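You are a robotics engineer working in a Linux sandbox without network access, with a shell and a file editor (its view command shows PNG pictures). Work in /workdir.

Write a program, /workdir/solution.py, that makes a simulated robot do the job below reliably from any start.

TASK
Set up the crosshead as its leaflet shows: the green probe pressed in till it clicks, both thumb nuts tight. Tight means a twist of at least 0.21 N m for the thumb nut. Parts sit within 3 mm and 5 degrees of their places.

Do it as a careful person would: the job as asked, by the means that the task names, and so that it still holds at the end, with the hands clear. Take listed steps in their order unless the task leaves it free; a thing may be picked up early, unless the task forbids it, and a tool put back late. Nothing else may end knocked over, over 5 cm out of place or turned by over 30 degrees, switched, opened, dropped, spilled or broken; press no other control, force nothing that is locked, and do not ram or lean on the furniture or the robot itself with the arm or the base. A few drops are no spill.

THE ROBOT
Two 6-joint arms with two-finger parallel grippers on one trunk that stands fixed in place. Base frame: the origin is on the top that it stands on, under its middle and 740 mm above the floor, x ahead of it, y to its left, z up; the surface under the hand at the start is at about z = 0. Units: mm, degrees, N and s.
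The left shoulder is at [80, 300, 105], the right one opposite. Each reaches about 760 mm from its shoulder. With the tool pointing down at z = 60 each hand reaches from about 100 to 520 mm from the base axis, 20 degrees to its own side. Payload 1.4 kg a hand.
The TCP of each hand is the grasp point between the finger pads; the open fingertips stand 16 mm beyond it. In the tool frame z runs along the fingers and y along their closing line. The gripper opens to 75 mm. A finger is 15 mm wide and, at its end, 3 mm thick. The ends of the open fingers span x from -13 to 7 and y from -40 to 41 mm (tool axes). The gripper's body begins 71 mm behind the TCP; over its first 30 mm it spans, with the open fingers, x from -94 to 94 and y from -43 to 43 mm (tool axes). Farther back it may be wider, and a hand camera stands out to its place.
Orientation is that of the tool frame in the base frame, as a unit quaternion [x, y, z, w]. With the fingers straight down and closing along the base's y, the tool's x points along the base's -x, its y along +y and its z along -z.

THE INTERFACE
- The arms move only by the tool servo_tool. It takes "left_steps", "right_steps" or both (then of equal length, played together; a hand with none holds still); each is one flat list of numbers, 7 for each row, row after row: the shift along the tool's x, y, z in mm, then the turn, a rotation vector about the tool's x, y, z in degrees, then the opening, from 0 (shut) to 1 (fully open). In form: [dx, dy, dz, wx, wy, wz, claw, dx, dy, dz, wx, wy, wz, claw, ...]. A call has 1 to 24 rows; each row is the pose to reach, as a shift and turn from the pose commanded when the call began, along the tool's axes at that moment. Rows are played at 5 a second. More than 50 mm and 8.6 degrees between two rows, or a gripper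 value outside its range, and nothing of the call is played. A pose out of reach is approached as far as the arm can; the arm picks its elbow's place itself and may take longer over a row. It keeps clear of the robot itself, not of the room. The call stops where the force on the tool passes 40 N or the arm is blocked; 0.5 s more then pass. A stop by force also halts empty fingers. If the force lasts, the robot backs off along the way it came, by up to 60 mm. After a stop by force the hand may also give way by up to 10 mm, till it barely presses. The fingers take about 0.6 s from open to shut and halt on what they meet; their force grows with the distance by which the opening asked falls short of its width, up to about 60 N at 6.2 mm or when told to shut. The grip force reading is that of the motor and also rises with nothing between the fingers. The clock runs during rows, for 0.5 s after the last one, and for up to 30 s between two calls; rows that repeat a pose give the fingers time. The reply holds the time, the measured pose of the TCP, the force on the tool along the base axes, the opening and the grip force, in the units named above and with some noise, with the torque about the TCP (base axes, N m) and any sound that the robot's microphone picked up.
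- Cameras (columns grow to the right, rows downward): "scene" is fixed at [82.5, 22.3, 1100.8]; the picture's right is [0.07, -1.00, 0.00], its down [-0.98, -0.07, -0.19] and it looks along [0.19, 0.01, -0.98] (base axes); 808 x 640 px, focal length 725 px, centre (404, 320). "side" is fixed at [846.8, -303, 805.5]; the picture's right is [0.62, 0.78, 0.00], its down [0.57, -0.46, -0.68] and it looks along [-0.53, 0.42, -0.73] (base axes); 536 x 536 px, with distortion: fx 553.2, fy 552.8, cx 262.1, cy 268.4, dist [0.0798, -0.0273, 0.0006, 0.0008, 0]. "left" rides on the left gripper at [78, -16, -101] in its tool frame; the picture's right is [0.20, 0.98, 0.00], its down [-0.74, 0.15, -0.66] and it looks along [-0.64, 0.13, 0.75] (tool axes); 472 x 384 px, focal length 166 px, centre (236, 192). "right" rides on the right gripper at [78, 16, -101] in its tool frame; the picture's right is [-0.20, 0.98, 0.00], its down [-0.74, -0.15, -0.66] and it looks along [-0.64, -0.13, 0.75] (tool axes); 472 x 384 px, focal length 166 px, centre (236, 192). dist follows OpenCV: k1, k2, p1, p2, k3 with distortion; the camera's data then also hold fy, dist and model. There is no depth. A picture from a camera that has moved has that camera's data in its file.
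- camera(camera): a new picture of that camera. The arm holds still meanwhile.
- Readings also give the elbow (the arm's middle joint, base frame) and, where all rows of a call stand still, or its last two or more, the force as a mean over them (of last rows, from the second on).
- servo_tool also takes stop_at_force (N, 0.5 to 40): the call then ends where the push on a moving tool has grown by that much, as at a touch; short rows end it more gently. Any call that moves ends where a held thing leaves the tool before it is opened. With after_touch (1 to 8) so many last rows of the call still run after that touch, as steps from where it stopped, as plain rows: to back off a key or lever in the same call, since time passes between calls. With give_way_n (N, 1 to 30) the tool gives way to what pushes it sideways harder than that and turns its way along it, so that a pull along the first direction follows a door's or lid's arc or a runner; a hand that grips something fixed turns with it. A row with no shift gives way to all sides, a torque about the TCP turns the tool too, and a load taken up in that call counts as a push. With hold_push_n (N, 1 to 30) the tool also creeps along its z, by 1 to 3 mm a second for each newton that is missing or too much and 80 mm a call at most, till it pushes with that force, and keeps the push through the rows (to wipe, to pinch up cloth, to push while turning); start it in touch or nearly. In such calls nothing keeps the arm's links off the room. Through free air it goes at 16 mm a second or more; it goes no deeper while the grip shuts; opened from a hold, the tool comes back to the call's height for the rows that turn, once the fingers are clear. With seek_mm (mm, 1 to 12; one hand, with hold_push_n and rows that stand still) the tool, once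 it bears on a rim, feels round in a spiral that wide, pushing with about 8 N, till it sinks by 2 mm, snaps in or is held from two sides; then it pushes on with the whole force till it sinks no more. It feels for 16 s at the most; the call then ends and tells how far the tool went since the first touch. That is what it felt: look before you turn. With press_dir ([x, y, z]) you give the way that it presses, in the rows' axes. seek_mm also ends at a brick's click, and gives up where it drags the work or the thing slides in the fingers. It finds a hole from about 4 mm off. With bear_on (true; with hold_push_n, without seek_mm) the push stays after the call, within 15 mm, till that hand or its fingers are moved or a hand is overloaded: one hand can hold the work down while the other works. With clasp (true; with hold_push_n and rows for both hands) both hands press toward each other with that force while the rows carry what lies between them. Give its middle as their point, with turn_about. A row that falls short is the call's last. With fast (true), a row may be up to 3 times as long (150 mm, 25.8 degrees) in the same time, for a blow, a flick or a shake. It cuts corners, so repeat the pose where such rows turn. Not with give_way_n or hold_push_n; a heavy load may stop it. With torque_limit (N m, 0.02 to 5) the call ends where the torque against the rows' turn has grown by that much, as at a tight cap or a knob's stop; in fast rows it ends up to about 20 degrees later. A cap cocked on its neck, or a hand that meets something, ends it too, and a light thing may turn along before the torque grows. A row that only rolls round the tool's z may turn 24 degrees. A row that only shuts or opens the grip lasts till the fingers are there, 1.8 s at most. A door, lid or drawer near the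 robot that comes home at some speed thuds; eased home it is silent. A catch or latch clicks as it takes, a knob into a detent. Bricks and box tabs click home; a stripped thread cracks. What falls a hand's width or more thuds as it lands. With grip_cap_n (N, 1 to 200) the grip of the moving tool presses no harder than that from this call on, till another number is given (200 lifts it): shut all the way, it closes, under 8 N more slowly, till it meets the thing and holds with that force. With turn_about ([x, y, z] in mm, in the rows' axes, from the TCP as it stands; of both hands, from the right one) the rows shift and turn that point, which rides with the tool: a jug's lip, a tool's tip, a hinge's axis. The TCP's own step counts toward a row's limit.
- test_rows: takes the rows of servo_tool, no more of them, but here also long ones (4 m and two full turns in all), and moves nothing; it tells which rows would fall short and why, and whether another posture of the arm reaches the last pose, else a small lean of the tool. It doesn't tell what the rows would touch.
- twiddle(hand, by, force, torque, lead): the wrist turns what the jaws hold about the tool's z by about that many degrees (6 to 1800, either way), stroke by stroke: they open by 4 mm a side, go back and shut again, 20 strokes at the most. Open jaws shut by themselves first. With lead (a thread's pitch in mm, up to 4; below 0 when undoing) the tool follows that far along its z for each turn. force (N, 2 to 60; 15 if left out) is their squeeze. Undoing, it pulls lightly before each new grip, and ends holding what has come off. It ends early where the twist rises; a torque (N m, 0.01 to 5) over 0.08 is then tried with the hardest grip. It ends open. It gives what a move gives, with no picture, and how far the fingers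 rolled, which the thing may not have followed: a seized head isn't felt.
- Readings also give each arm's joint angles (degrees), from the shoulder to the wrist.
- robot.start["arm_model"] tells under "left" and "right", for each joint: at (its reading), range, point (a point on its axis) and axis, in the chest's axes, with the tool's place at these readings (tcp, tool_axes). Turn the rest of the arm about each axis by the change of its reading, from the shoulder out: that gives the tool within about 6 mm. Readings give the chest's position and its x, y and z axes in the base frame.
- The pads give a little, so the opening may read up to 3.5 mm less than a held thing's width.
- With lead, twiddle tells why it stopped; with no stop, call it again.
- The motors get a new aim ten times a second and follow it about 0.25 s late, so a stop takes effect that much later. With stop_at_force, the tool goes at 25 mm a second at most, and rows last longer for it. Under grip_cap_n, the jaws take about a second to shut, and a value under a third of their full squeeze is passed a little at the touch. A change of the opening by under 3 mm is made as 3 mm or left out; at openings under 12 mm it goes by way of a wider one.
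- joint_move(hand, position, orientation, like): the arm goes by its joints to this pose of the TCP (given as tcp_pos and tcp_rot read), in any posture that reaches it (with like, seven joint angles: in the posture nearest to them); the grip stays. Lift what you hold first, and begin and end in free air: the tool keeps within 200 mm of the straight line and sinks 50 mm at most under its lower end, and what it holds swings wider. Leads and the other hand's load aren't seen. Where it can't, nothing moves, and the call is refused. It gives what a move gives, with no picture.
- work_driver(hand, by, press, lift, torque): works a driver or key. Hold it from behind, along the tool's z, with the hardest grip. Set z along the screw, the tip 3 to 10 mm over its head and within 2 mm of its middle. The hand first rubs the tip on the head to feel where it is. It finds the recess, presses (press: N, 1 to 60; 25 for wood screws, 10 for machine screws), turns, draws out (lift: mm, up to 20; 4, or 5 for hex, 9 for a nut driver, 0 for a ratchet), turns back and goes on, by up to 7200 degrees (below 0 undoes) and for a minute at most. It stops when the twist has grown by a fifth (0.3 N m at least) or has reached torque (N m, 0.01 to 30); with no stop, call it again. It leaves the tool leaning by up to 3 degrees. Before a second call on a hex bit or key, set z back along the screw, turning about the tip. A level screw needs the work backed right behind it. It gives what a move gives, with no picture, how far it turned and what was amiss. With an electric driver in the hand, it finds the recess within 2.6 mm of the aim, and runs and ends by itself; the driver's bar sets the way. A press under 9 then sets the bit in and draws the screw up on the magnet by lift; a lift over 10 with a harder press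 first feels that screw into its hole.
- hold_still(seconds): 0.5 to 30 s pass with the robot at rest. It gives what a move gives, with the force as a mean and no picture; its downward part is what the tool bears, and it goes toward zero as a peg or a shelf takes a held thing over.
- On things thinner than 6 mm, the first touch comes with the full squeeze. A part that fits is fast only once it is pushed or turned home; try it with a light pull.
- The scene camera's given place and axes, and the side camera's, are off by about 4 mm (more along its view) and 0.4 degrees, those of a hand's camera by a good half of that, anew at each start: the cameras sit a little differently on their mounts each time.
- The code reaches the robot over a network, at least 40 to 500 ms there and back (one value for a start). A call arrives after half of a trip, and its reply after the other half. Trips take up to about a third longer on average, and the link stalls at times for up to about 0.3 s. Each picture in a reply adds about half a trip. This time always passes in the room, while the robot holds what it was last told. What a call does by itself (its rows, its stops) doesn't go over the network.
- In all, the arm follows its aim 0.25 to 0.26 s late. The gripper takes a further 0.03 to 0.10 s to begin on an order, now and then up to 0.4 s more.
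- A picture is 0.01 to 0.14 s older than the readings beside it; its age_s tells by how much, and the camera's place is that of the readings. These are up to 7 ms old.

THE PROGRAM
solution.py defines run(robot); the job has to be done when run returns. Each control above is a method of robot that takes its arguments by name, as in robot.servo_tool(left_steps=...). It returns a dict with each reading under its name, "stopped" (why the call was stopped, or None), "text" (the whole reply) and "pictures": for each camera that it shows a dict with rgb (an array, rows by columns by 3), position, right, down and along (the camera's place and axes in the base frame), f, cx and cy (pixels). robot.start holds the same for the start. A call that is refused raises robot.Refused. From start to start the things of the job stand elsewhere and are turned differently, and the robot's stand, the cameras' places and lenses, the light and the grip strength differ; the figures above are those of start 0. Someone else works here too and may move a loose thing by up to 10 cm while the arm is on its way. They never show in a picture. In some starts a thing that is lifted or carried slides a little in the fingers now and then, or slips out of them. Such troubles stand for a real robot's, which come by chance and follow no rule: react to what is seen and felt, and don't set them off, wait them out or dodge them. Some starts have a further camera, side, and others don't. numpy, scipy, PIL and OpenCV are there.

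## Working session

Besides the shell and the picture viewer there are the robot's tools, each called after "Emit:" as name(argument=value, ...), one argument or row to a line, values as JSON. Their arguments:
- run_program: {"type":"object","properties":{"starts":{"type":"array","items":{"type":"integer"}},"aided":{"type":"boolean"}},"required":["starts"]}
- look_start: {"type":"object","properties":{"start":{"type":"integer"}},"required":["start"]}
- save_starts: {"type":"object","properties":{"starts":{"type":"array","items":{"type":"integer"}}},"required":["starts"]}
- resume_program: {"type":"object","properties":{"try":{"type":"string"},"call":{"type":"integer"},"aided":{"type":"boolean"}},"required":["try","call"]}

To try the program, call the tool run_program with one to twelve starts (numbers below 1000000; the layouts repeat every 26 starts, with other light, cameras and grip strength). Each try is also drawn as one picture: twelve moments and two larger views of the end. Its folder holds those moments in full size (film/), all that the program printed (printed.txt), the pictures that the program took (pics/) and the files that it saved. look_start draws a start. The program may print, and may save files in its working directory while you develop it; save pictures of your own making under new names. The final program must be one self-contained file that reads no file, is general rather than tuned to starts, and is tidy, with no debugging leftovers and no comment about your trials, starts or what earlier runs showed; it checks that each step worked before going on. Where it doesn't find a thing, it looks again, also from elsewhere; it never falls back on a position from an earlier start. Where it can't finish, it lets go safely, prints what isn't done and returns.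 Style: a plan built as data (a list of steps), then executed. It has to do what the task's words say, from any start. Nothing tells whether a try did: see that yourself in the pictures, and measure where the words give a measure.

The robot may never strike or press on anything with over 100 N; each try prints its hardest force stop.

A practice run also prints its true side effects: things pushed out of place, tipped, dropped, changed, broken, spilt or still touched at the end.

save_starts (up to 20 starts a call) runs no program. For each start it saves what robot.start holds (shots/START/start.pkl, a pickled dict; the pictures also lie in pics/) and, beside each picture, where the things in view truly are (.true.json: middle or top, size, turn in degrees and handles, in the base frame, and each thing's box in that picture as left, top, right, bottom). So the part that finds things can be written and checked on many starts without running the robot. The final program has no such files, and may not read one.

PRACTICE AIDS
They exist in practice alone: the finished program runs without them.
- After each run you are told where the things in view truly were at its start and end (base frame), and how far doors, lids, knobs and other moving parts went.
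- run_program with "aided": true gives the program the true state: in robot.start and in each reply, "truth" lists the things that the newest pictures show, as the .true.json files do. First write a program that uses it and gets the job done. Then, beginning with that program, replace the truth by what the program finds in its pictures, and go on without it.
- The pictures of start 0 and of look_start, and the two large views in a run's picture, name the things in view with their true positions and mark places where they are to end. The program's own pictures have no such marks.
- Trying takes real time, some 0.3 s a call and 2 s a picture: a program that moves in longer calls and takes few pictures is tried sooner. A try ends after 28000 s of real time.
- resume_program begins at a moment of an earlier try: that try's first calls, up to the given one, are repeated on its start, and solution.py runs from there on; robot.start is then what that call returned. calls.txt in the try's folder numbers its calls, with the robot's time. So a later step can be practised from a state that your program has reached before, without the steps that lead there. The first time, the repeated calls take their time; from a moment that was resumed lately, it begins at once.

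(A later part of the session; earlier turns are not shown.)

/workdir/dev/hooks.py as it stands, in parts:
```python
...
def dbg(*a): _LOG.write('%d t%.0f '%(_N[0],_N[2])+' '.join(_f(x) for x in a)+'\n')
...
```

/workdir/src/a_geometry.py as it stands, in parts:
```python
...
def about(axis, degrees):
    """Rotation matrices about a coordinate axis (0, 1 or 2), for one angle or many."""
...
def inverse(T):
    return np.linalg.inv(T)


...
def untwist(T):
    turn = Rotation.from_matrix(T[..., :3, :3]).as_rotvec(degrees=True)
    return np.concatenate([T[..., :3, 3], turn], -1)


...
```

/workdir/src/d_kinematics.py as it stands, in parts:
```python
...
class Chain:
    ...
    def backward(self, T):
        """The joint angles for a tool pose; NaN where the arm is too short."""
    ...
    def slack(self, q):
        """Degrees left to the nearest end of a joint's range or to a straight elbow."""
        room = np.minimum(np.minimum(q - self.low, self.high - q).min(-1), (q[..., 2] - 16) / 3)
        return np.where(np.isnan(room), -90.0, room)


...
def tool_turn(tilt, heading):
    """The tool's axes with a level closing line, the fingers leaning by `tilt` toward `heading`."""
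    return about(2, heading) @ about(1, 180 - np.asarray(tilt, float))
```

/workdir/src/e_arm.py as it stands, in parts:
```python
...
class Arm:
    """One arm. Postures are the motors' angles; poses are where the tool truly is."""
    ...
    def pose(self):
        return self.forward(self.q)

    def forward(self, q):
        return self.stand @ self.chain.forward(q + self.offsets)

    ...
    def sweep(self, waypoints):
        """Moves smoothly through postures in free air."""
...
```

```bash
cd /workdir; cat src/g_planning.py src/h_job.py src/z_plan.py
```

```text
# ---------------------------------------------------------------- planning grasps and ways

TILTS, HEADINGS = np.arange(-10.0, 46.0, 5.0), np.arange(0.0, 360.0, 10.0)
GRIPS = {  # width between the pads, height of the fingertips over the part's foot
    "sleeve": (54, 32), "guider": (30, 12), "ring": (54, 3), "carrier": (54, 8), "die": (32, 10.5),
    "heater": (16, 40), "probe": (14, 27), "plate": (42, 2), "collar": (22, 2), "nut": (30, 5.5)}
CRUISE_FLOOR = 60.0


def grasp(kind, place, tilt, heading):
    """The tool's pose that holds an upright part standing at a place."""
    R = tool_turn(tilt, heading)
    height = GRIPS[kind][1] + 6.5 * np.abs(np.sin(np.radians(tilt)))
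    return pose(R, place + np.asarray(height)[..., None] * UP - R @ (-1, 0, TIP))


def raised(T, height):
    return pose(p=height * UP) @ T


def rate(arm, poses, opening, rise, things):
    """What it costs to work at tool poses and come to them from above; infinite where it cannot be done."""
    q = arm.posture(np.array([raised(poses, h) for h in (0, min(12, rise), (12 + rise) / 2, rise)]))
    slack = arm.chain.slack(q).min(0)
    costs, able = np.full(slack.shape, np.inf), slack > 2
    if able.any():
        q = q[:, able]
        gaps = clearance(arm.spheres(q, opening), things)
        cost = 25 / (slack[able] + 1) + np.maximum(11 - gaps[1:].min(0), 0) + (np.abs(q[0, :, 5]) + np.abs(q[0, :, 4] - 90)) / 90
        costs[able] = np.where(gaps.min(0) > 0, cost, np.inf)
    return costs


def grasp_costs(arm, kind, T, opening, rise, things):
    """For each tilt, the cost and the heading of the best grasp of an upright part at a pose."""
    headings = bearing(T[:, 0]) + np.array([0.0, 180.0]) if kind == "plate" else HEADINGS
    costs = rate(arm, grasp(kind, T[:3, 3], TILTS[:, None], headings), opening, rise, things)
    return costs.min(1), headings[costs.argmin(1)]


def cruise_postures(arm, ends):
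    """Postures high over the table to pass through between two others."""
    found = []
    for q in ends:
        reach = norm((arm.chain.forward(q)[:3, 3] - arm.chain.base)[:2])
        for radius, height in itertools.product((reach, 0.5 * reach + 90, 170), (150, 220, 300)):
            R = tool_turn(np.array([0, 10, 20, 30, 45, 60]), 0)
            options = arm.chain.backward(pose(R, arm.chain.base * (1, 1, 0) + (radius, 0, height)))
            found += [(q[0], *o[1:5], q[5]) for o in options[arm.chain.slack(options) > 4][:1]]
    return found


def route(arm, goal, things):
    """Postures that lead the arm and what it holds clear of the things to a goal."""
    nodes = np.array([arm.q, goal, *cruise_postures(arm, (arm.q, goal))])
    poses = arm.forward(nodes)
    load = None if arm.held is None else carry(arm.grip, arm.held.shape.hull)
    lengths = np.maximum(np.abs(nodes[:, None] - nodes).max(-1), norm(poses[:, None, :3, 3] - poses[:, :3, 3], axis=-1) / 4)
    at_ends = clearance(arm.spheres(nodes[:2], arm.opening, load), things)

    @functools.lru_cache(maxsize=None)
    def room(i, j):
        q = np.linspace(nodes[i], nodes[j], int(lengths[i, j] / 2.5) + 2)
        spheres, tool = arm.spheres(q, arm.opening, load), arm.forward(q)[:, None, :3, 3]
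        away = norm(tool - poses[:2, :3, 3], axis=-1)
        aside = norm((tool - poses[:2, :3, 3])[..., :2], axis=-1).min(1)
        if ((spheres[..., 2] - spheres[..., 3]).min(1) < np.minimum(aside - 10, CRUISE_FLOOR)).any():
            return -1.0
        gaps = clearance(spheres, things)
        return np.where(gaps < (at_ends - 2 + away / 8).min(1), gaps, 40).min()

    ways = [(0, *via, 1) for count in range(3) for via in itertools.permutations(range(2, len(nodes)), count)]
    ways.sort(key=lambda way: sum(lengths[leg] + 3 for leg in zip(way, way[1:])))
    for margin in (24, 14, 6):
        for way in ways:
            if all(room(*leg) > margin for leg in zip(way, way[1:])):
                return nodes[list(way[1:])]
    raise Trouble(f"no clear way for the {arm.side} arm")
# ---------------------------------------------------------------- the job

PARKED = np.array([-130.0, -20, 80, 80, 90, 0])
PART_COUNTS = {"heater": 4, "collar": 2, "nut": 2}


@dataclass(frozen=True)
class Step:
    """One part and its seat in the block's frame; it slides `depth` mm down to get there."""

    kind: str
    seat: tuple
    depth: float
    finish: str = ""


@dataclass
class Hold:
    """A way to move a part: the arm, the fingers' tilt, and their heading at either end."""

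    cost: float
    arm: Arm
    thing: Thing
    tilt: float
    take: float
    put: float


def shifts(T, span, step, yaws=(0,)):
    """Poses round T on its level."""
    offsets = np.arange(-span, span + 0.1, step)
    turns = pose(about(2, np.array(yaws, float)) @ T[:3, :3], T[:3, 3])
    return (pose(p=lattice(offsets, offsets, [0]))[:, None] @ turns).reshape(-1, 4, 4)


class Job:
    def __init__(self, robot):
        self.robot = robot
        self.arms = [Arm(robot, side) for side in ("left", "right")]
        self.things = [Thing("post", POST, np.eye(4))] + [Thing("base", ARM_BASE, flat(*a.chain.base[:2])) for a in self.arms]
        self.block = None

    def loose(self, kind):
        return [t for t in self.things if t.kind == kind and not t.fitted]

    def others(self, *things):
        return [t for t in self.things if t not in things]

    # ------------------------------------------------------------ looking over the table

    def park(self, arm, swing=PARKED[0]):
        """Folds the arm high over its base and swings it out of the way."""
        folded, parked = np.r_[arm.q[0], PARKED[1:]], np.r_[swing, PARKED[1:]]
        if np.abs(arm.q - folded).max() < 4:
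            arm.sweep([parked])
        elif self.block is None:
            arm.sweep([np.r_[arm.q[0], PARKED[1], arm.q[2:]], folded, parked])
        else:
            arm.sweep([*route(arm, folded, self.others(arm.held)), parked])

    def overview(self, camera="scene"):
        picture = self.robot.camera(camera=camera)["pictures"][camera]
        view = View(picture, camera_pose(picture))
        covered = []
        for arm in self.arms:
            shoulder, elbow, _, _ = arm.chain.links(arm.q)
            covered += [*arm.spheres(arm.q, OPENING), *((*p, 50) for p in np.linspace(shoulder, elbow, 6))]
        return view, colour_maps(view, covered)

    def find_fixtures(self, view, maps):
        for _, T in spot(view, maps, BLOCK_LOOK, 1):
            fits = [fit_shape(view, BLOCK, T @ flat(0, 0, yaw), np.array([5, 5, 0, 0, 0, 4]), reaches=(4, 3, 2, 1.5))
                    for yaw in (0, 90, 180, 270)]
            darkness = [sample(maps["hole"], view.project(carry(f.T, (*PROBE_HOLE, TOP)))[None])[0] for f in fits]
            dbg("block", [f.agreement for f in fits], darkness)
            fit = fits[int(np.argmax([f.agreement + 0.2 * dark for f, dark in zip(fits, darkness)]))]
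            if fit.agreement > 0.5:
                self.block = Thing("block", BLOCK, fit.T, True)
                self.things.append(self.block)
        for look, shape in ((RACK_LOOK, RACK), (LEAFLET_LOOK, LEAFLET)):
            for score, T in spot(view, maps, look, 1):
                dbg(look.kind, score, T[:2, 3], bearing(T[:, 0]))
                self.things.append(Thing(look.kind, shape, T, True))

    def find_parts(self, view, maps):
        """Adds the parts that a view shows and that are not yet known."""
        for thing in self.things:
            if thing.kind in ("block", "leaflet", "base"):
                blank(view, maps, thing)
        found = []
        for look in LOOKS:
            shape = SHAPES[look.kind]
            for score, T in spot(view, maps, look):
                if score > 0.5:
                    fit = fit_shape(view, shape, T, np.array([3, 3, 0, 0, 0, 5 * (len(look.yaws) > 1)]), pose(p=T[:3, 3]))
                    found.append((score * min(1, fit.agreement / 0.7) ** 0.5, Thing(look.kind, shape, fit.T)))
        for score, thing in sorted(found, key=lambda f: -f[0]):
            parts = [t for t in self.things if t.kind in SHAPES]
            apart = all(t.shape.distance(carry(inverse(t.T) @ thing.T, thing.shape.hull * 0.6)).min() > 0
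                        and norm((t.place - thing.place)[:2]) > 15 for t in parts)
            if score > 0.6 and apart and sum(t.kind == thing.kind for t in parts) < PART_COUNTS.get(thing.kind, 1):
                self.things.append(thing)
                dbg("found", thing.kind, score, thing.place)

    def survey(self):
        for arm in self.arms:
            self.park(arm)
        view, maps = self.overview()
        self.find_fixtures(view, maps)
        self.find_parts(view, maps)

    # ------------------------------------------------------------ looking closely

    def travel(self, arm, T):
        arm.sweep(route(arm, arm.posture(T), self.others(arm.held)))

    def locate(self, arm, view, thing, span):
        """Fits a thing's edges to a hand camera's view, searching `span` mm round its known place."""
        hiders = [(t.shape, t.T) for t in self.others(thing, arm.held) if t.kind in (*SHAPES, "block", "rack")]
        hiders += [(arm.held.shape, arm.pose @ arm.grip)] if arm.held else []
        step = max(norm(view.T[:3, 3] - carry(thing.T, thing.shape.middle)) / view.focal[0], span / 14)
        yaws = (-4, 0, 4) if thing.kind in ("block", "plate") and span > 10 else (0,)
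        lean = span / 6 if thing.kind == "block" else 1.0
        spread = np.array([span, span, min(span, 8), lean, lean, 4])
        fit = search_shape(view, thing.shape, thing.T, spread, shifts(thing.T, span, step, yaws), others=hiders,
                           reaches=(4, 3, 2, 1.5, 1.5) if span > 20 else (3, 2, 1.5, 1.5))
        dbg_fit("locate " + thing.kind, view, thing.shape, fit, hiders)
        return fit

    def viewpoints(self, arm, point, distances):
        """Safe postures from which the hand camera sees a point."""
        R = tool_turn(np.array([5.0, 20, 35, 50])[:, None], np.arange(0, 360, 20.0)).reshape(-1, 1, 3, 3)
        aims = lattice((15, 70), (-35, 35), distances)
        q = arm.posture(pose(R, point - (R @ aims[..., None])[..., 0])).reshape(-1, 6)
        q = q[arm.chain.slack(q) > 6]
        return q[clearance(arm.spheres(q, OPENING), self.things) > 32]

    def calibrate(self, arm):
        """Learns how the arm truly moves from views of the block."""
        top = carry(self.block.T, TOP * UP)
        options = self.viewpoints(arm, top, (130, 180))
        if len(options) < 12:
            options = self.viewpoints(arm, top, (130, 180, 230, 280))
        chosen = [options[norm(options - np.median(options, 0), axis=1).argmin()]]
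        while len(chosen) < 6:
            chosen.append(options[norm((options[:, None] - chosen) * (2, 1.5, 1, 1, 1, 0.5), axis=-1).min(1).argmax()])
        mounted = False
        for q in [chosen[0], *sorted(chosen[1:], key=lambda q: q[5])]:
            arm.sweep(route(arm, q, self.things))
            view = arm.look()
            mounted = mounted or arm.find_mount(view)
            fit = self.locate(arm, view, self.block, 36 if not arm.sightings else 15)
            if fit.agreement > 0.55:
                arm.calibrate(view, self.block, fit)
                dbg("calibrated", arm.side, arm.offsets, untwist(arm.stand), arm.mount[:3, 3])
        if len(arm.sightings) < 3:
            raise Trouble(f"the {arm.side} hand's camera does not find the block")

    def sight(self, arm, thing, landmark, span):
        """Looks at a loose part and notes where it stands."""
        view = arm.look()
        fit = self.locate(arm, view, thing, span)
        if fit.agreement < 0.5:
            raise Trouble(f"the {thing.kind} is not where it was")
        seen = inverse(view.T) @ fit.T
        arm.calibrate(view, landmark, fit)
        start = view.T @ seen
        fit = fit_shape(view, thing.shape, thing.T, np.array([10, 10, 0.05, 0, 0, 6 * (thing.kind == "plate")]), start=start)
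        dbg("sighted", thing.kind, start[:3, 3], fit.T[:3, 3], fit.agreement)
        thing.T = fit.T

    def check_grip(self, arm, view):
        """Sees how the part lies in the fingers."""
        T = arm.pose @ arm.grip
        pivot = T @ flat(0, 0, 0, GRIPS[arm.held.kind][1] + 3)
        fit = search_shape(view, arm.held.shape, T, np.array([2, 0.7, 0.7, 0.5, 0.7, 0.5]), shifts(T, 2.4, 0.8), pivot=pivot,
                           others=[(BLOCK, self.block.T)])
        dbg_fit("grip " + arm.held.kind, view, arm.held.shape, fit, [])
        if fit.agreement > 0.45:
            arm.grip = inverse(arm.pose) @ fit.T
        return fit.agreement

    # ------------------------------------------------------------ taking and placing

    def seat(self, step, block):
        return block @ flat(*step.seat[:2], 90, step.seat[2])

    def choose(self, step):
        """The best way to bring one of the loose parts to a step's seat."""
        holds, width = [], GRIPS[step.kind][0]
        for arm in self.arms:
            put, put_headings = grasp_costs(arm, step.kind, self.seat(step, self.block.T), width + 8, step.depth + 10, self.things)
            for thing in self.loose(step.kind):
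                take, take_headings = grasp_costs(arm, step.kind, thing.T, min(width + 16, OPENING), lift_height(thing), self.others(thing))
                costs = take + put + np.abs(TILTS - 10) / 10
                i = costs.argmin()
                holds.append(Hold(costs[i], arm, thing, TILTS[i], take_headings[i], put_headings[i]))
        return min(holds, key=lambda h: h.cost)

    def take(self, hold):
        arm, thing = hold.arm, hold.thing
        width = GRIPS[thing.kind][0]
        landmark = Thing(thing.kind, thing.shape, thing.T)

        def aim():
            heading = hold.take
            if thing.kind == "plate":
                heading += (bearing(thing.T[:, 0]) - heading + 90) % 180 - 90
            return grasp(thing.kind, thing.place, hold.tilt, heading), heading

        arm.opening = OPENING
        T, _ = aim()
        near = raised(T, lift_height(thing))
        postures = arm.posture(np.array([shifted(T, (*side, 0) + up * UP) for up in (95, 75, 55)
                                         for side in [*(70 * spokes(8)[:, :2]), *(40 * spokes(8)[:, :2])]]))
        postures = postures[arm.chain.slack(postures) > 3]
        local = carry(inverse(arm.mount), (inverse(arm.forward(postures)) @ np.r_[thing.place, 1])[:, :3])
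        postures = postures[(clearance(arm.spheres(postures, OPENING), self.things) > 22)
                            & (local[:, 1] / local[:, 2] < -0.25) & (local[:, 1] / local[:, 2] > -0.9)]
        if len(postures):
            arm.sweep(route(arm, postures[0], self.things))
            self.sight(arm, thing, landmark, 18)
        self.travel(arm, raised(aim()[0], lift_height(thing)))
        arm.set_opening(width + 16)
        self.sight(arm, thing, landmark, 6 if len(postures) else 15)
        T, heading = aim()
        arm.settle(raised(T, lift_height(thing) - 6), tolerance=1.5)
        arm.line(raised(T, 4), 6)
        arm.settle(T, tolerance=0.9)
        dbg("at grasp", untwist(inverse(T) @ arm.pose), arm.force)
        arm.set_opening(0)
        dbg("shut", arm.width, arm.reply[arm.side + "_finger_force"], untwist(inverse(T) @ arm.pose), arm.force)
        if not width - 4.5 < arm.width < width + 1.5:
            raise Trouble(f"the fingers missed the {thing.kind}")
        arm.held, arm.grip = thing, inverse(arm.pose) @ flat(*thing.place[:2], heading, thing.place[2])
        arm.grip = shifted(arm.grip, (0, -carry(arm.grip, GRIPS[thing.kind][1] * UP)[1], 0))
        arm.line(raised(arm.pose, lift_height(thing)), 8)
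        self.check_grip(arm, arm.look())

    def place(self, step, hold):
        arm = hold.arm

        def aim(block, height):
            seat = self.seat(step, block)
            turn = hold.put - bearing(seat[:, 0])
            turn = 180 * round(turn / 180) if step.kind == "plate" else turn
            return seat @ flat(0, 0, turn, height) @ inverse(arm.grip)

        self.travel(arm, aim(self.block.T, step.depth + 12))
        view = arm.look()
        fit = self.locate(arm, view, self.block, 6)
        arm.calibrate(view, self.block, fit)
        block = self.locate(arm, view, self.block, 3).T
        self.check_grip(arm, view)

        def foot():
            return carry(inverse(self.seat(step, block)), carry(arm.pose, arm.grip[:3, 3]))

        arm.line(aim(block, step.depth + 7))
        arm.settle(aim(block, step.depth + 3.5), arm.grip[:3, 3], 0.7)
        dbg("above", foot(), arm.force)
        arm.line(aim(block, -12), 4, free=False, stop_at_force=6)
        dbg("down", foot(), arm.force)
        if foot()[2] > 3:
            dbg_fit("stuck", arm.look(), arm.held.shape, Fit(arm.pose @ arm.grip, 0, 0, 0, 0), [])
            arm.push(-UP, 10, seek_mm=3)
            dbg("sought", foot(), arm.force)
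        at = foot()
        dbg("seat", step.kind, at[2] + step.seat[2])
        view = arm.look()
        dbg_fit("seated", view, arm.held.shape, fit_shape(view, arm.held.shape, arm.pose @ arm.grip, np.array([2, 2, 2, 1, 1, 1.0])), [])
        thing = arm.held
        thing.T, thing.fitted = self.seat(step, self.block.T) @ flat(0, 0, 0, at[2]), True
        arm.set_opening(GRIPS[step.kind][0] + 8)
        arm.held = None
        arm.line(raised(arm.pose, step.depth + 20), 8)

    def refind(self):
        """Forgets the loose parts and looks for them anew."""
        for arm in self.arms:
            self.park(arm)
        self.things = [t for t in self.things if t.fitted or t.kind not in SHAPES]
        self.find_parts(*self.overview())

    def perform(self, step):
        for attempt in range(3):
            try:
                return self.attempt(step)
            except Trouble as trouble:
                dbg("TROUBLE", trouble)
                if any(a.held for a in self.arms):
                    raise
                self.refind()

    def attempt(self, step):
        hold = self.choose(step)
        dbg("hold", step, hold.arm.side, hold.cost, hold.tilt, hold.take, hold.put)
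        for arm in self.arms:
            if arm is not hold.arm and np.abs(arm.q - PARKED).max() > 4:
                self.park(arm)
        if not hold.arm.sightings:
            self.calibrate(hold.arm)
            hold = self.choose(step)
        self.take(hold)
        self.place(step, hold)


def lift_height(thing):
    """How far the fingers rise from a grasp to stand clear over the part."""
    return max(thing.shape.height - GRIPS[thing.kind][1], thing.place[2]) + 14
# ---------------------------------------------------------------- the plan

PLAN = [
    Step("sleeve", (0, 0, 40), 30),
    Step("guider", (0, 0, 70), 10),
    Step("ring", (0, 0, 80), 20),
    Step("carrier", (0, 0, 91), 22),
    Step("die", (0, 0, 103), 10),
    *(Step("heater", (x, y, 33), 37) for x, y in HEATER_HOLES),
    Step("probe", (*PROBE_HOLE, 48), 22, "press"),
    Step("plate", (0, 0, 118), 32),
    *(Step("collar", (x, y, 128), 22) for x, y in STUDS),
    *(Step("nut", (x, y, 137), 13, "screw") for x, y in STUDS),
]


def run(robot):
    job = Job(robot)
    job.survey()
    for step in PLAN:
        job.perform(step)
```

```bash
cd /workdir; cat dev/hooks.py dev/build.py dev/lg.sh dev/lib.py dev/fake.py dev/t6.py dev/e1.py; ls dev runs; nproc; free -g
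```

```text
import time as _t, pickle as _pk, traceback as _tb
np.set_printoptions(precision=2,suppress=True,linewidth=220)
_LOG=open('log.txt','w',buffering=1); _N=[0,0,0.]; _T0=_t.time(); _FITS=[]
def _f(a):
    if isinstance(a,(float,np.floating)): return '%.2f'%a
    if isinstance(a,list): return '['+' '.join(_f(x) for x in a)+']'
    return str(a)
def dbg(*a): _LOG.write('%d t%.0f '%(_N[0],_N[2])+' '.join(_f(x) for x in a)+'\n')
def dbg_fit(tag,view,shape,fit,others):
    _N[1]+=1; dbg('#%d'%_N[1],tag,'agree %.2f n %d'%(fit.agreement,fit.count),fit.shift)
    c=view.project(carry(fit.T,shape.middle+(UP*0 if shape is not BLOCK else UP*0))); d=norm(view.T[:3,3]-carry(fit.T,shape.middle)); half=float(np.clip(1.3*shape.reach*view.focal[0]/d,28,130)); k=160/half
    M=np.array([[k,0,k*(half-c[0])],[0,k,k*(half-c[1])]],float)
    im=cv2.warpAffine((255*(np.clip(view.rgb,0,255)/255)**.8).astype(np.uint8)[:,:,::-1].copy(),M,(320,320),flags=cv2.INTER_CUBIC)
    o=Outline(view,shape,fit.T,others)
    if len(o.points):
        for p in o.at(fit.T)[0]@M[:,:2].T+M[:,2]: cv2.circle(im,tuple(np.round(p*4).astype(int)),4,(0,0,255),-1,cv2.LINE_AA,2)
    cv2.putText(im,'%s %.2f'%(tag,fit.agreement),(3,314),0,.5,(0,255,255),1); cv2.imwrite('f%03d.jpg'%_N[1],im,[cv2.IMWRITE_JPEG_QUALITY,92])
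    _FITS.append(dict(i=_N[1],call=_N[0],tag=tag,cam=view.T.copy(),T=fit.T.copy(),tool=view.hiders[0][1] if view.hiders else None,width=2*view.hiders[0][0].half if view.hiders else None,agree=fit.agreement))
class _Robot:
    def __init__(s,r): s._r=r; s.start=r.start; s.Refused=r.Refused
    def __getattr__(s,n):
        f=getattr(s._r,n)
        def g(**k):
            r=f(**k); _N[0]+=1; _N[2]=r.get('clock',_N[2])
            if r.get('stopped'): dbg('STOPPED',r['stopped'])
            for key in r:
                if 'sound' in key or 'heard' in key or 'micro' in key: dbg('SOUND',key,r[key])
            return r
        return g
_run=run
def run(robot):
    try: globals().get('devrun',_run)(_Robot(robot))
    except Exception: dbg(_tb.format_exc()); print(_tb.format_exc()[-400:])
    finally: _pk.dump(_FITS,open('fits.pkl','wb')); dbg('END real %.0f'%(_t.time()-_T0))
"""build.py [final | extra.py]"""
import glob,sys,re
src='\n\n\n'.join(open(f).read().strip('\n') for f in sorted(glob.glob('/workdir/src/*.py')))+'\n'
a=sys.argv[1] if len(sys.argv)>1 else ''
if a=='final': src=re.sub(r'(?m)^ *dbg(_fit)?\(.*\n','',src)
else: src="import os; os.environ['OMP_NUM_THREADS']=os.environ['OPENBLAS_NUM_THREADS']='1'\n"+src+'\n\n'+open('/workdir/dev/hooks.py').read()+(open(a).read() if a else '')
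open('/workdir/solution.py','w').write(src); compile(src,'s','exec'); print(len(src.splitlines()),'lines')
#!/bin/bash
# lg.sh [run] : compact log
r=${1:-$(ls -d /workdir/runs/*|tail -1)}; [ -d "$r" ] || r=$(ls -d /workdir/runs/$1*|tail -1)
grep -v -E " (found|calibrated) " $r/log.txt | sed -E 's/ +/ /g; s/\[ /[/g; s/Step\(kind=//' | cut -c1-${W:-260}
import glob as _g, sys as _s
_s.path.insert(0,'/workdir/dev')
for _f in sorted(_g.glob('/workdir/src/*.py')): exec(compile(open(_f).read(),_f,'exec'))
def dbg(*a): pass
def dbg_fit(*a): pass
import pickle, json, os, glob, time
from sheet import sheet
from x1 import truth, start, loadlog, loadpics
np.set_printoptions(precision=2,suppress=True,linewidth=200)
def overlay(view,items,centre=None,half=40,k=5):
    """items: (shape,T,colour)"""
    c=view.project(carry(items[0][1],UP*items[0][0].height/2)) if centre is None else centre
    M=np.array([[k,0,k*(half-c[0])],[0,k,k*(half-c[1])]],float)
    im=cv2.warpAffine((255*(np.clip(view.rgb,0,255)/255)**.75).astype(np.uint8)[:,:,::-1].copy(),M,(int(2*half*k),int(2*half*k)),flags=cv2.INTER_CUBIC)
    for sh,T,col in items:
        o=Outline(view,sh,T,[(a,b) for a,b,_ in items if b is not T])
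        if len(o.points):
            for p in o.at(T)[0]@M[:,:2].T+M[:,2]: cv2.circle(im,tuple(np.round(p*4).astype(int)),5,col,-1,cv2.LINE_AA,2)
    return im
from lib import *
from calstudy import NAME
def world(s):
    """things from truth (leaflet from picture)"""
    S=start(s); tr=truth(s)
    pr=[t for t in tr if t['name']=='heat probe']
    pr=pr[0]; yaw=pr['yaw']+90; B=flat(*pr['centre'][:2],yaw)@flat(-145,130)
    things=[Thing('block',BLOCK,B),Thing('rack',RACK,B@flat(145,-218)),Thing('post',POST,np.eye(4)),Thing('base',ARM_BASE,flat(60,300)),Thing('base',ARM_BASE,flat(60,-300))]
    for t in tr:
        k=NAME.get(t['name'])
        if k: things.append(Thing(k,SHAPES[k],flat(*t['centre'][:2],t['yaw'],22 if k=='probe' else 0)))
    fn=f'/workdir/tmp/leaf{s}.pkl'
    if not os.path.exists(fn):
        P=S['pictures']['scene']; v=View(P,camera_pose(P)); c=[T for sc,T in spot(v,colour_maps(v),LEAFLET_LOOK,30) if abs((bearing(T[:,0])-yaw+180)%360-180)<5]
        pickle.dump(c[0],open(fn,'wb'))
    things.append(Thing('leaflet',LEAFLET,pickle.load(open(fn,'rb'))))
    class R: start=S
    return things,[Arm(R,h) for h in('left','right')]
from fake import *
import sys
SEATS=[('sleeve',0,0,40,30),('guider',0,0,70,10),('ring',0,0,80,33),('carrier',0,0,91,22),('die',0,0,103,10)]+[('heater',x,y,33,37) for x,y in HEATER_HOLES]+[('probe',-42,0,48,22),('plate',0,0,118,32)]+[('collar',x,y,128,22) for x,y in STUDS]+[('nut',x,y,137,13) for x,y in STUDS]
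for s in map(int,sys.argv[1:]):
    things,arms=world(s); B=things[0].T; t0=time.time(); out=[]
    for kind,x,y,z,depth in SEATS:
        cand=[t for t in things if t.kind==kind and not t.fitted]
        if not cand: out.append(kind[:3]+':-'); continue
        seat=B@flat(x,y,90,z); w=GRIPS[kind][0]; best=(np.inf,)
        put=[grasp_costs(a,kind,seat,w+8,depth+10,things)[0] for a in arms]; t=cand[0]; oth=[o for o in things if o is not t]
        take=[grasp_costs(a,kind,t.T,min(75,w+16),t.shape.height-GRIPS[kind][1]+12+(22 if kind=='probe' else 0),oth)[0] for a in arms]
        c=np.array(put)+np.array(take)+np.abs(TILTS-10)/10; i,j=np.unravel_index(c.argmin(),c.shape); r=min(norm((t.place-a.chain.base)[:2]) for a in arms)
        out.append(kind[:3]+':'+('%s%d(%d)'%('LR'[i],TILTS[j],c.min()) if np.isfinite(c.min()) else ('RELAY' if np.isfinite(take).any() else 'FAR%d'%r)+('' if np.isfinite(put).any() else '!NOPUT')))
        t.T=seat; t.fitted=True
    print(s,'%.1f'%(time.time()-t0),*out)
def devrun(robot):
    job=Job(robot); job.survey()
    for step in PLAN[:14]: job.perform(step)
dev:
__pycache__
build.py
cal2.py
cal3.py
cal4.py
calstudy.py
e1.py
e2.py
fake.py
fitparts.py
hooks.py
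lg.sh
lib.py
sheet.py
t1.py
t2.py
t3.py
t4.py
t5.py
t6.py
t7.py
t8.py
x0.py
x1.py
x2.py

runs:
002_start1
004_start0
005_start0
006_start0
007_start0
008_start16
008_start22
009_start16
010_start0
011_start0
012_start0
013_start0
2
               total        used        free      shared  buff/cache   available
Mem:               3           0           3           0           0           3
Swap:              0           0           0
```

View /workdir/start0/pics/000_scene.png

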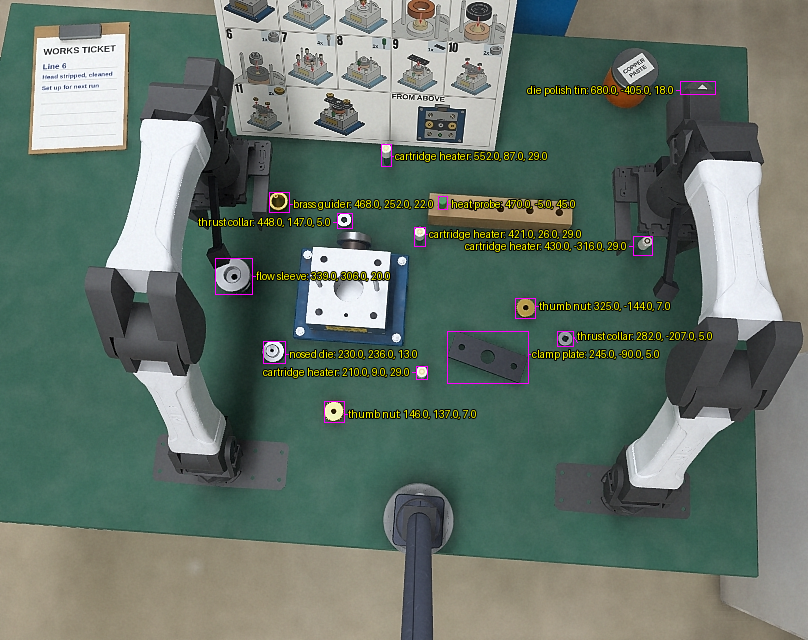

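View /workdir/start0/pics/000_side.png

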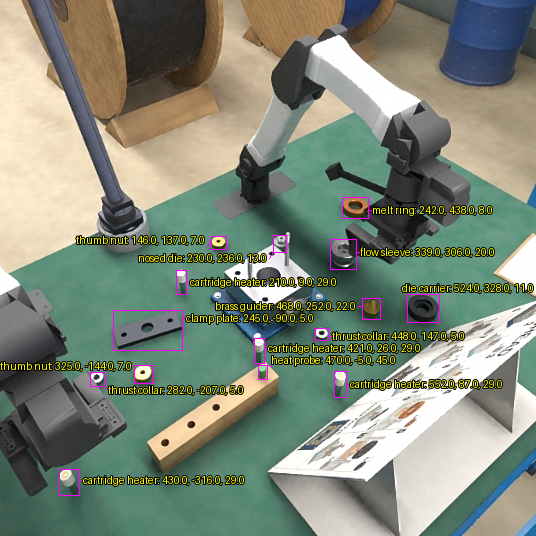

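```bash
cd /workdir; dev/lg.sh 012 | tail -60; cat dev/e2.py; cat runs/013_start0/log.txt | cut -c1-250 | head -60
```

```text
84 t111 seat ring 80.43
85 t111 #27 seated agree 0.58 n 138 [0.43 0.03 -0.48 0.17 -0.11 0. ]
87 t114 hold 'carrier', seat=(0, 0, 91), depth=22, finish='') left 3.42 15.00 0.00 300.00
89 t118 #28 locate carrier agree 0.71 n 141 [2.52 3.27 -1.75 0.41 -0.11 0.05]
89 t118 sighted carrier [523.95 327.66 -1.53] [523.17 328.16 -0. ] 0.68
92 t121 #29 locate carrier agree 0.70 n 141 [0.91 -0.76 1.29 -0.07 -0.65 -0.01]
92 t121 sighted carrier [524.16 327.15 1.04] [524.54 327. -0. ] 0.58
95 t124 at grasp [0.06 -0.36 0.82 0.03 -0.25 0.21] [1. -0.5 0.6]
96 t126 shut 53.00 59.80 [0.06 -0.34 0.83 -0.08 -0.2 0.06] [-2.76 0.01 -0.07]
98 t127 #30 grip carrier agree 0.66 n 123 [0.58 0.42 0.49 0.07 -0.27 0. ]
100 t132 #31 locate block agree 0.92 n 172 [-0.25 -0.8 0.33 -0.06 -0.19 -0.11]
100 t132 #32 locate block agree 0.92 n 170 [-0.24 -0.66 0.3 -0.04 -0.14 -0.09]
100 t132 #33 grip carrier agree 0.60 n 120 [-0.04 -0.01 -0.15 -0. -0.13 -0. ]
106 t137 above [-0.55 -0.71 25.86] [0.6 0.1 -1.8]
107 t139 STOPPED stopped in row 10 (left hand): the force on the tool changed by as much as was asked; the commanded pose now lies on the row's line, as far along as the tool got
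107 t139 down [-0.52 -0.1 -0.16] [1. 0. -1.8]
107 t139 seat carrier 90.84
108 t139 #34 seated agree 0.67 n 120 [0.12 0.07 -0.16 -0.04 -0.5 -0. ]
110 t142 hold 'die', seat=(0, 0, 103), depth=10, finish='') left 2.92 10.00 330.00 290.00
112 t145 #35 locate die agree 0.97 n 85 [-1.24 4.15 1.99 -0.01 0.09 -0. ]
112 t145 sighted die [227.69 235.51 1.97] [228.11 234.66 0. ] 0.97
115 t148 #36 locate die agree 0.94 n 82 [-1.24 -0.64 1.75 -0.06 -0.03 -0. ]
115 t148 sighted die [226.88 234.04 1.72] [228.21 233.52 0. ] 0.94
122 t155 at grasp [-3.33 -0.03 -16.34 0.12 0.16 0.25] [0.3 -0.6 0.3]
123 t156 shut 0.00 41.50 [-4.56 0.3 -16.4 0.2 -0.24 0.15] [-0.3 -0.21 1.83]
123 t156 TROUBLE the fingers missed the die
125 t163 Traceback (most recent call last):
 File "solution.py", line 1203, in perform
 return self.attempt(step)
 ~~~~~~~~~~~~^^^^^^
 File "solution.py", line 1219, in attempt
 self.take(hold)
 ~~~~~~~~~^^^^^^
 File "solution.py", line 1149, in take
 raise Trouble(f"the fingers missed the {thing.kind}")
<run_path>.Trouble: the fingers missed the die

During handling of the above exception, another exception occurred:

Traceback (most recent call last):
 File "solution.py", line 1282, in run
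 try: globals().get('devrun',_run)(_Robot(robot))
 ~~~~~~~~~~~~~~~~~~~~~~~~~~~~^^^^^^^^^^^^^^^
 File "solution.py", line 1287, in devrun
 for step in PLAN[:14]: job.perform(step)
 ~~~~~~~~~~~^^^^^^
 File "solution.py", line 1208, in perform
 self.refind()
 ~~~~~~~~~~~^^
 File "solution.py", line 1196, in refind
 self.park(arm)
 ~~~~~~~~~^^^^^
 File "solution.py", line 974, in park
 arm.sweep([*route(arm, folded, self.others(arm.held)), parked])
 ~~~~~~~~~^^^^^^^^^^^^^^^^^^^^^^^^^^^^^^^^^^^^^^^^^^^^^^^^^^^^^^
 File "solution.py", line 623, in sweep
 raise Trouble(f"the {self.side} arm fell short: {stop}")
<run_path>.Trouble: the left arm fell short: None

125 t163 END real 158
def devrun(robot):
    arm=Arm(robot,'left'); D=[]
    arm.sweep([np.array([0,20,80,70,90,0.])]); c=arm.chain.forward(arm.aim)
    for bear in (0,-60):
      for z in (20,60,130):
        for tilt in (-10,10,30):
            for roll in ((0,30,-30,60,-60,90) if bear==0 else (0,)):
                rs=np.arange(310,79,-10.); P=np.array([pose(tool_turn(tilt,bear+roll),np.r_[arm.chain.base[:2]+r*about(2,bear)[:2,0],z]) for r in rs])
                try: r=robot.test_rows(left_steps=np.c_[untwist(inverse(c)@P),np.ones(len(P))].ravel().tolist())
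                except robot.Refused as e: dbg(e); continue
                D.append((bear,z,tilt,roll,rs,P,{k:v for k,v in r.items() if k!='pictures'}))
    _pk.dump(D,open('tr.pkl','wb'))
64 t1 END real 9
```

```bash
cd /workdir; python - <<'E'
import pickle,numpy as np
D=pickle.load(open('runs/013_start0/tr.pkl','rb'))
for d in D[:3]+D[18:20]:
    print(d[:4],{k:(v if k!='text' else v[:900]) for k,v in d[6].items()})
E
sed -n 118,130p runs/012_start0/calls.txt | cut -c1-300
```

```text
(0, 20, -10, 0) {'stopped': None, 'text': "left hand would fall short: row 18, 19, 20, 21, 22, 23, 24 (row 18: the arm would meet the robot's body; short by 4.0 mm and 0.0 degrees; no clear posture reaches the last pose from here; it does with the tool turned by [21.0, 21.0, -4.0] degrees about the base axes)", 'left hand would fall short': "row 18, 19, 20, 21, 22, 23, 24 (row 18: the arm would meet the robot's body; short by 4.0 mm and 0.0 degrees; no clear posture reaches the last pose from here; it does with the tool turned by [21.0, 21.0, -4.0] degrees about the base axes)"}
(0, 20, -10, 30) {'stopped': None, 'text': "left hand would fall short: row 24 (row 24: the arm would meet the robot's body; short by 6.0 mm and 0.0 degrees; no clear posture reaches the last pose from here; it does with the tool turned by [-8.0, 13.0, 0.0] degrees about the base axes)", 'left hand would fall short': "row 24 (row 24: the arm would meet the robot's body; short by 6.0 mm and 0.0 degrees; no clear posture reaches the last pose from here; it does with the tool turned by [-8.0, 13.0, 0.0] degrees about the base axes)"}
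(0, 20, -10, -30) {'stopped': None, 'text': "left hand would fall short: row 18, 19, 20, 21, 22, 23, 24 (row 18: the arm would meet the robot's body; short by 4.0 mm and 0.0 degrees; no clear posture reaches the last pose from here; it does with the tool turned by [-26.0, 15.0, 5.0] degrees about the base axes)", 'left hand would fall short': "row 18, 19, 20, 21, 22, 23, 24 (row 18: the arm would meet the robot's body; short by 4.0 mm and 0.0 degrees; no clear posture reaches the last pose from here; it does with the tool turned by [-26.0, 15.0, 5.0] degrees about the base axes)"}
(0, 60, -10, 0) {'stopped': None, 'text': "left hand would fall short: row 21, 22, 23, 24 (row 21: the arm would meet the robot's body; short by 11.0 mm and 0.0 degrees; no clear posture reaches the last pose from here; it does with the tool turned by [21.0, 21.0, -4.0] degrees about the base axes)", 'left hand would fall short': "row 21, 22, 23, 24 (row 21: the arm would meet the robot's body; short by 11.0 mm and 0.0 degrees; no clear posture reaches the last pose from here; it does with the tool turned by [21.0, 21.0, -4.0] degrees about the base axes)"}
(0, 60, -10, 30) {'stopped': None, 'text': 'every row is in reach', 'every row is in reach': ''}
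118 151.2 s servo_tool
119 152.1 s servo_tool
120 153.1 s servo_tool
121 154.1 s servo_tool
122 155.0 s servo_tool
123 156.0 s servo_tool
124 161.4 s servo_tool
125 163.3 s servo_tool
```

```bash
cd /workdir; cat > dev/e2.py <<'E'
def devrun(robot):
    import re
    rng=np.random.default_rng(0); D=[]
    for side in ('left','right'):
        arm=Arm(robot,side)
        arm.sweep([np.array([0,20,80,70,90,0.])]); c=arm.chain.forward(arm.aim)
        n=0
        while n<260:
            bear=rng.uniform(-110,110); z=rng.choice([rng.uniform(12,70),rng.uniform(70,230)]); tilt=rng.uniform(-10,45); roll=rng.uniform(-100,100)*rng.choice([.4,1])
            rs=np.arange(300,69,-10.); P=np.array([pose(tool_turn(tilt,bear+roll),np.r_[arm.chain.base[:2]+r*about(2,bear)[:2,0],z]) for r in rs])
            q=arm.chain.backward(P); ok=arm.chain.slack(q)>2
            if ok.sum()<6: continue
            i=np.argmax(ok); j=i+np.argmin(np.r_[ok[i:],False]); P=P[i:j]; q=q[i:j]
            if len(P)<4: continue
            try: r=robot.test_rows(**{side+'_steps':np.c_[untwist(inverse(c)@P),np.ones(len(P))].ravel().tolist()})
            except robot.Refused as e: dbg(e); continue
            n+=1; D.append((side,bear,z,tilt,roll,q,r['text']))
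        arm.sweep([np.array([0,20,80,70,90,0.]),np.array([-130.0,-20,80,80,90,0])])
    _pk.dump(D,open('tr.pkl','wb'))
E
python dev/build.py dev/e2.py
```

```text
1303 lines
```

Emit:
run_program(
  starts=[0],
)

```text
start 0: the program ran to its end; ended at 41 s after 524 calls; force stops 0; side effects: none; picture: runs/014_start0/film.png
truly, at the start (base frame, mm): flow sleeve middle [339.0, 306.0, 20.0], turned -126.0 degrees; brass guider middle [468.0, 252.0, 22.0], turned -176.0 degrees; melt ring middle [242.0, 438.0, 8.0], turned 2.0 degrees; die carrier middle [524.0, 328.0, 11.0], turned 9.0 degrees; nosed die middle [230.0, 236.0, 13.0], turned -85.0 degrees; clamp plate middle [245.0, -90.0, 5.0], turned -106.0 degrees; thrust collar middle [448.0, 147.0, 5.0], turned 154.0 degrees; thrust collar middle [282.0, -207.0, 5.0], turned 37.0 degrees; cartridge heater middle [552.0, 87.0, 29.0], turned -161.0 degrees; cartridge heater middle [210.0, 9.0, 29.0], turned -168.0 degrees; cartridge heater middle [421.0, 26.0, 29.0], turned 98.0 degrees; cartridge heater middle [430.0, -316.0, 29.0], turned 170.0 degrees; thumb nut middle [325.0, -144.0, 7.0], turned 171.0 degrees; thumb nut middle [146.0, 137.0, 7.0], turned -137.0 degrees; heat probe middle [470.0, -5.0, 45.0], turned -90.0 degrees; die polish tin middle [680.0, -405.0, 18.0], turned -42.0 degrees
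truly, at the end (base frame, mm): flow sleeve middle [339.0, 306.0, 20.0], turned -126.0 degrees; brass guider middle [468.0, 252.0, 22.0], turned -176.0 degrees; melt ring middle [242.0, 438.0, 8.0], turned 2.0 degrees; die carrier middle [524.0, 328.0, 11.0], turned 9.0 degrees; nosed die middle [230.0, 236.0, 13.0], turned -85.0 degrees; clamp plate middle [245.0, -90.0, 5.0], turned -106.0 degrees; thrust collar middle [448.0, 147.0, 5.0], turned 154.0 degrees; thrust collar middle [282.0, -207.0, 5.0], turned 37.0 degrees; cartridge heater middle [552.0, 87.0, 29.0], turned -161.0 degrees; cartridge heater middle [210.0, 9.0, 29.0], turned -168.0 degrees; cartridge heater middle [421.0, 26.0, 29.0], turned 98.0 degrees; cartridge heater middle [430.0, -316.0, 29.0], turned 170.0 degrees; thumb nut middle [325.0, -144.0, 7.0], turned 171.0 degrees; thumb nut middle [146.0, 137.0, 7.0], turned -137.0 degrees; heat probe middle [470.0, -5.0, 45.0], turned -90.0 degrees
```

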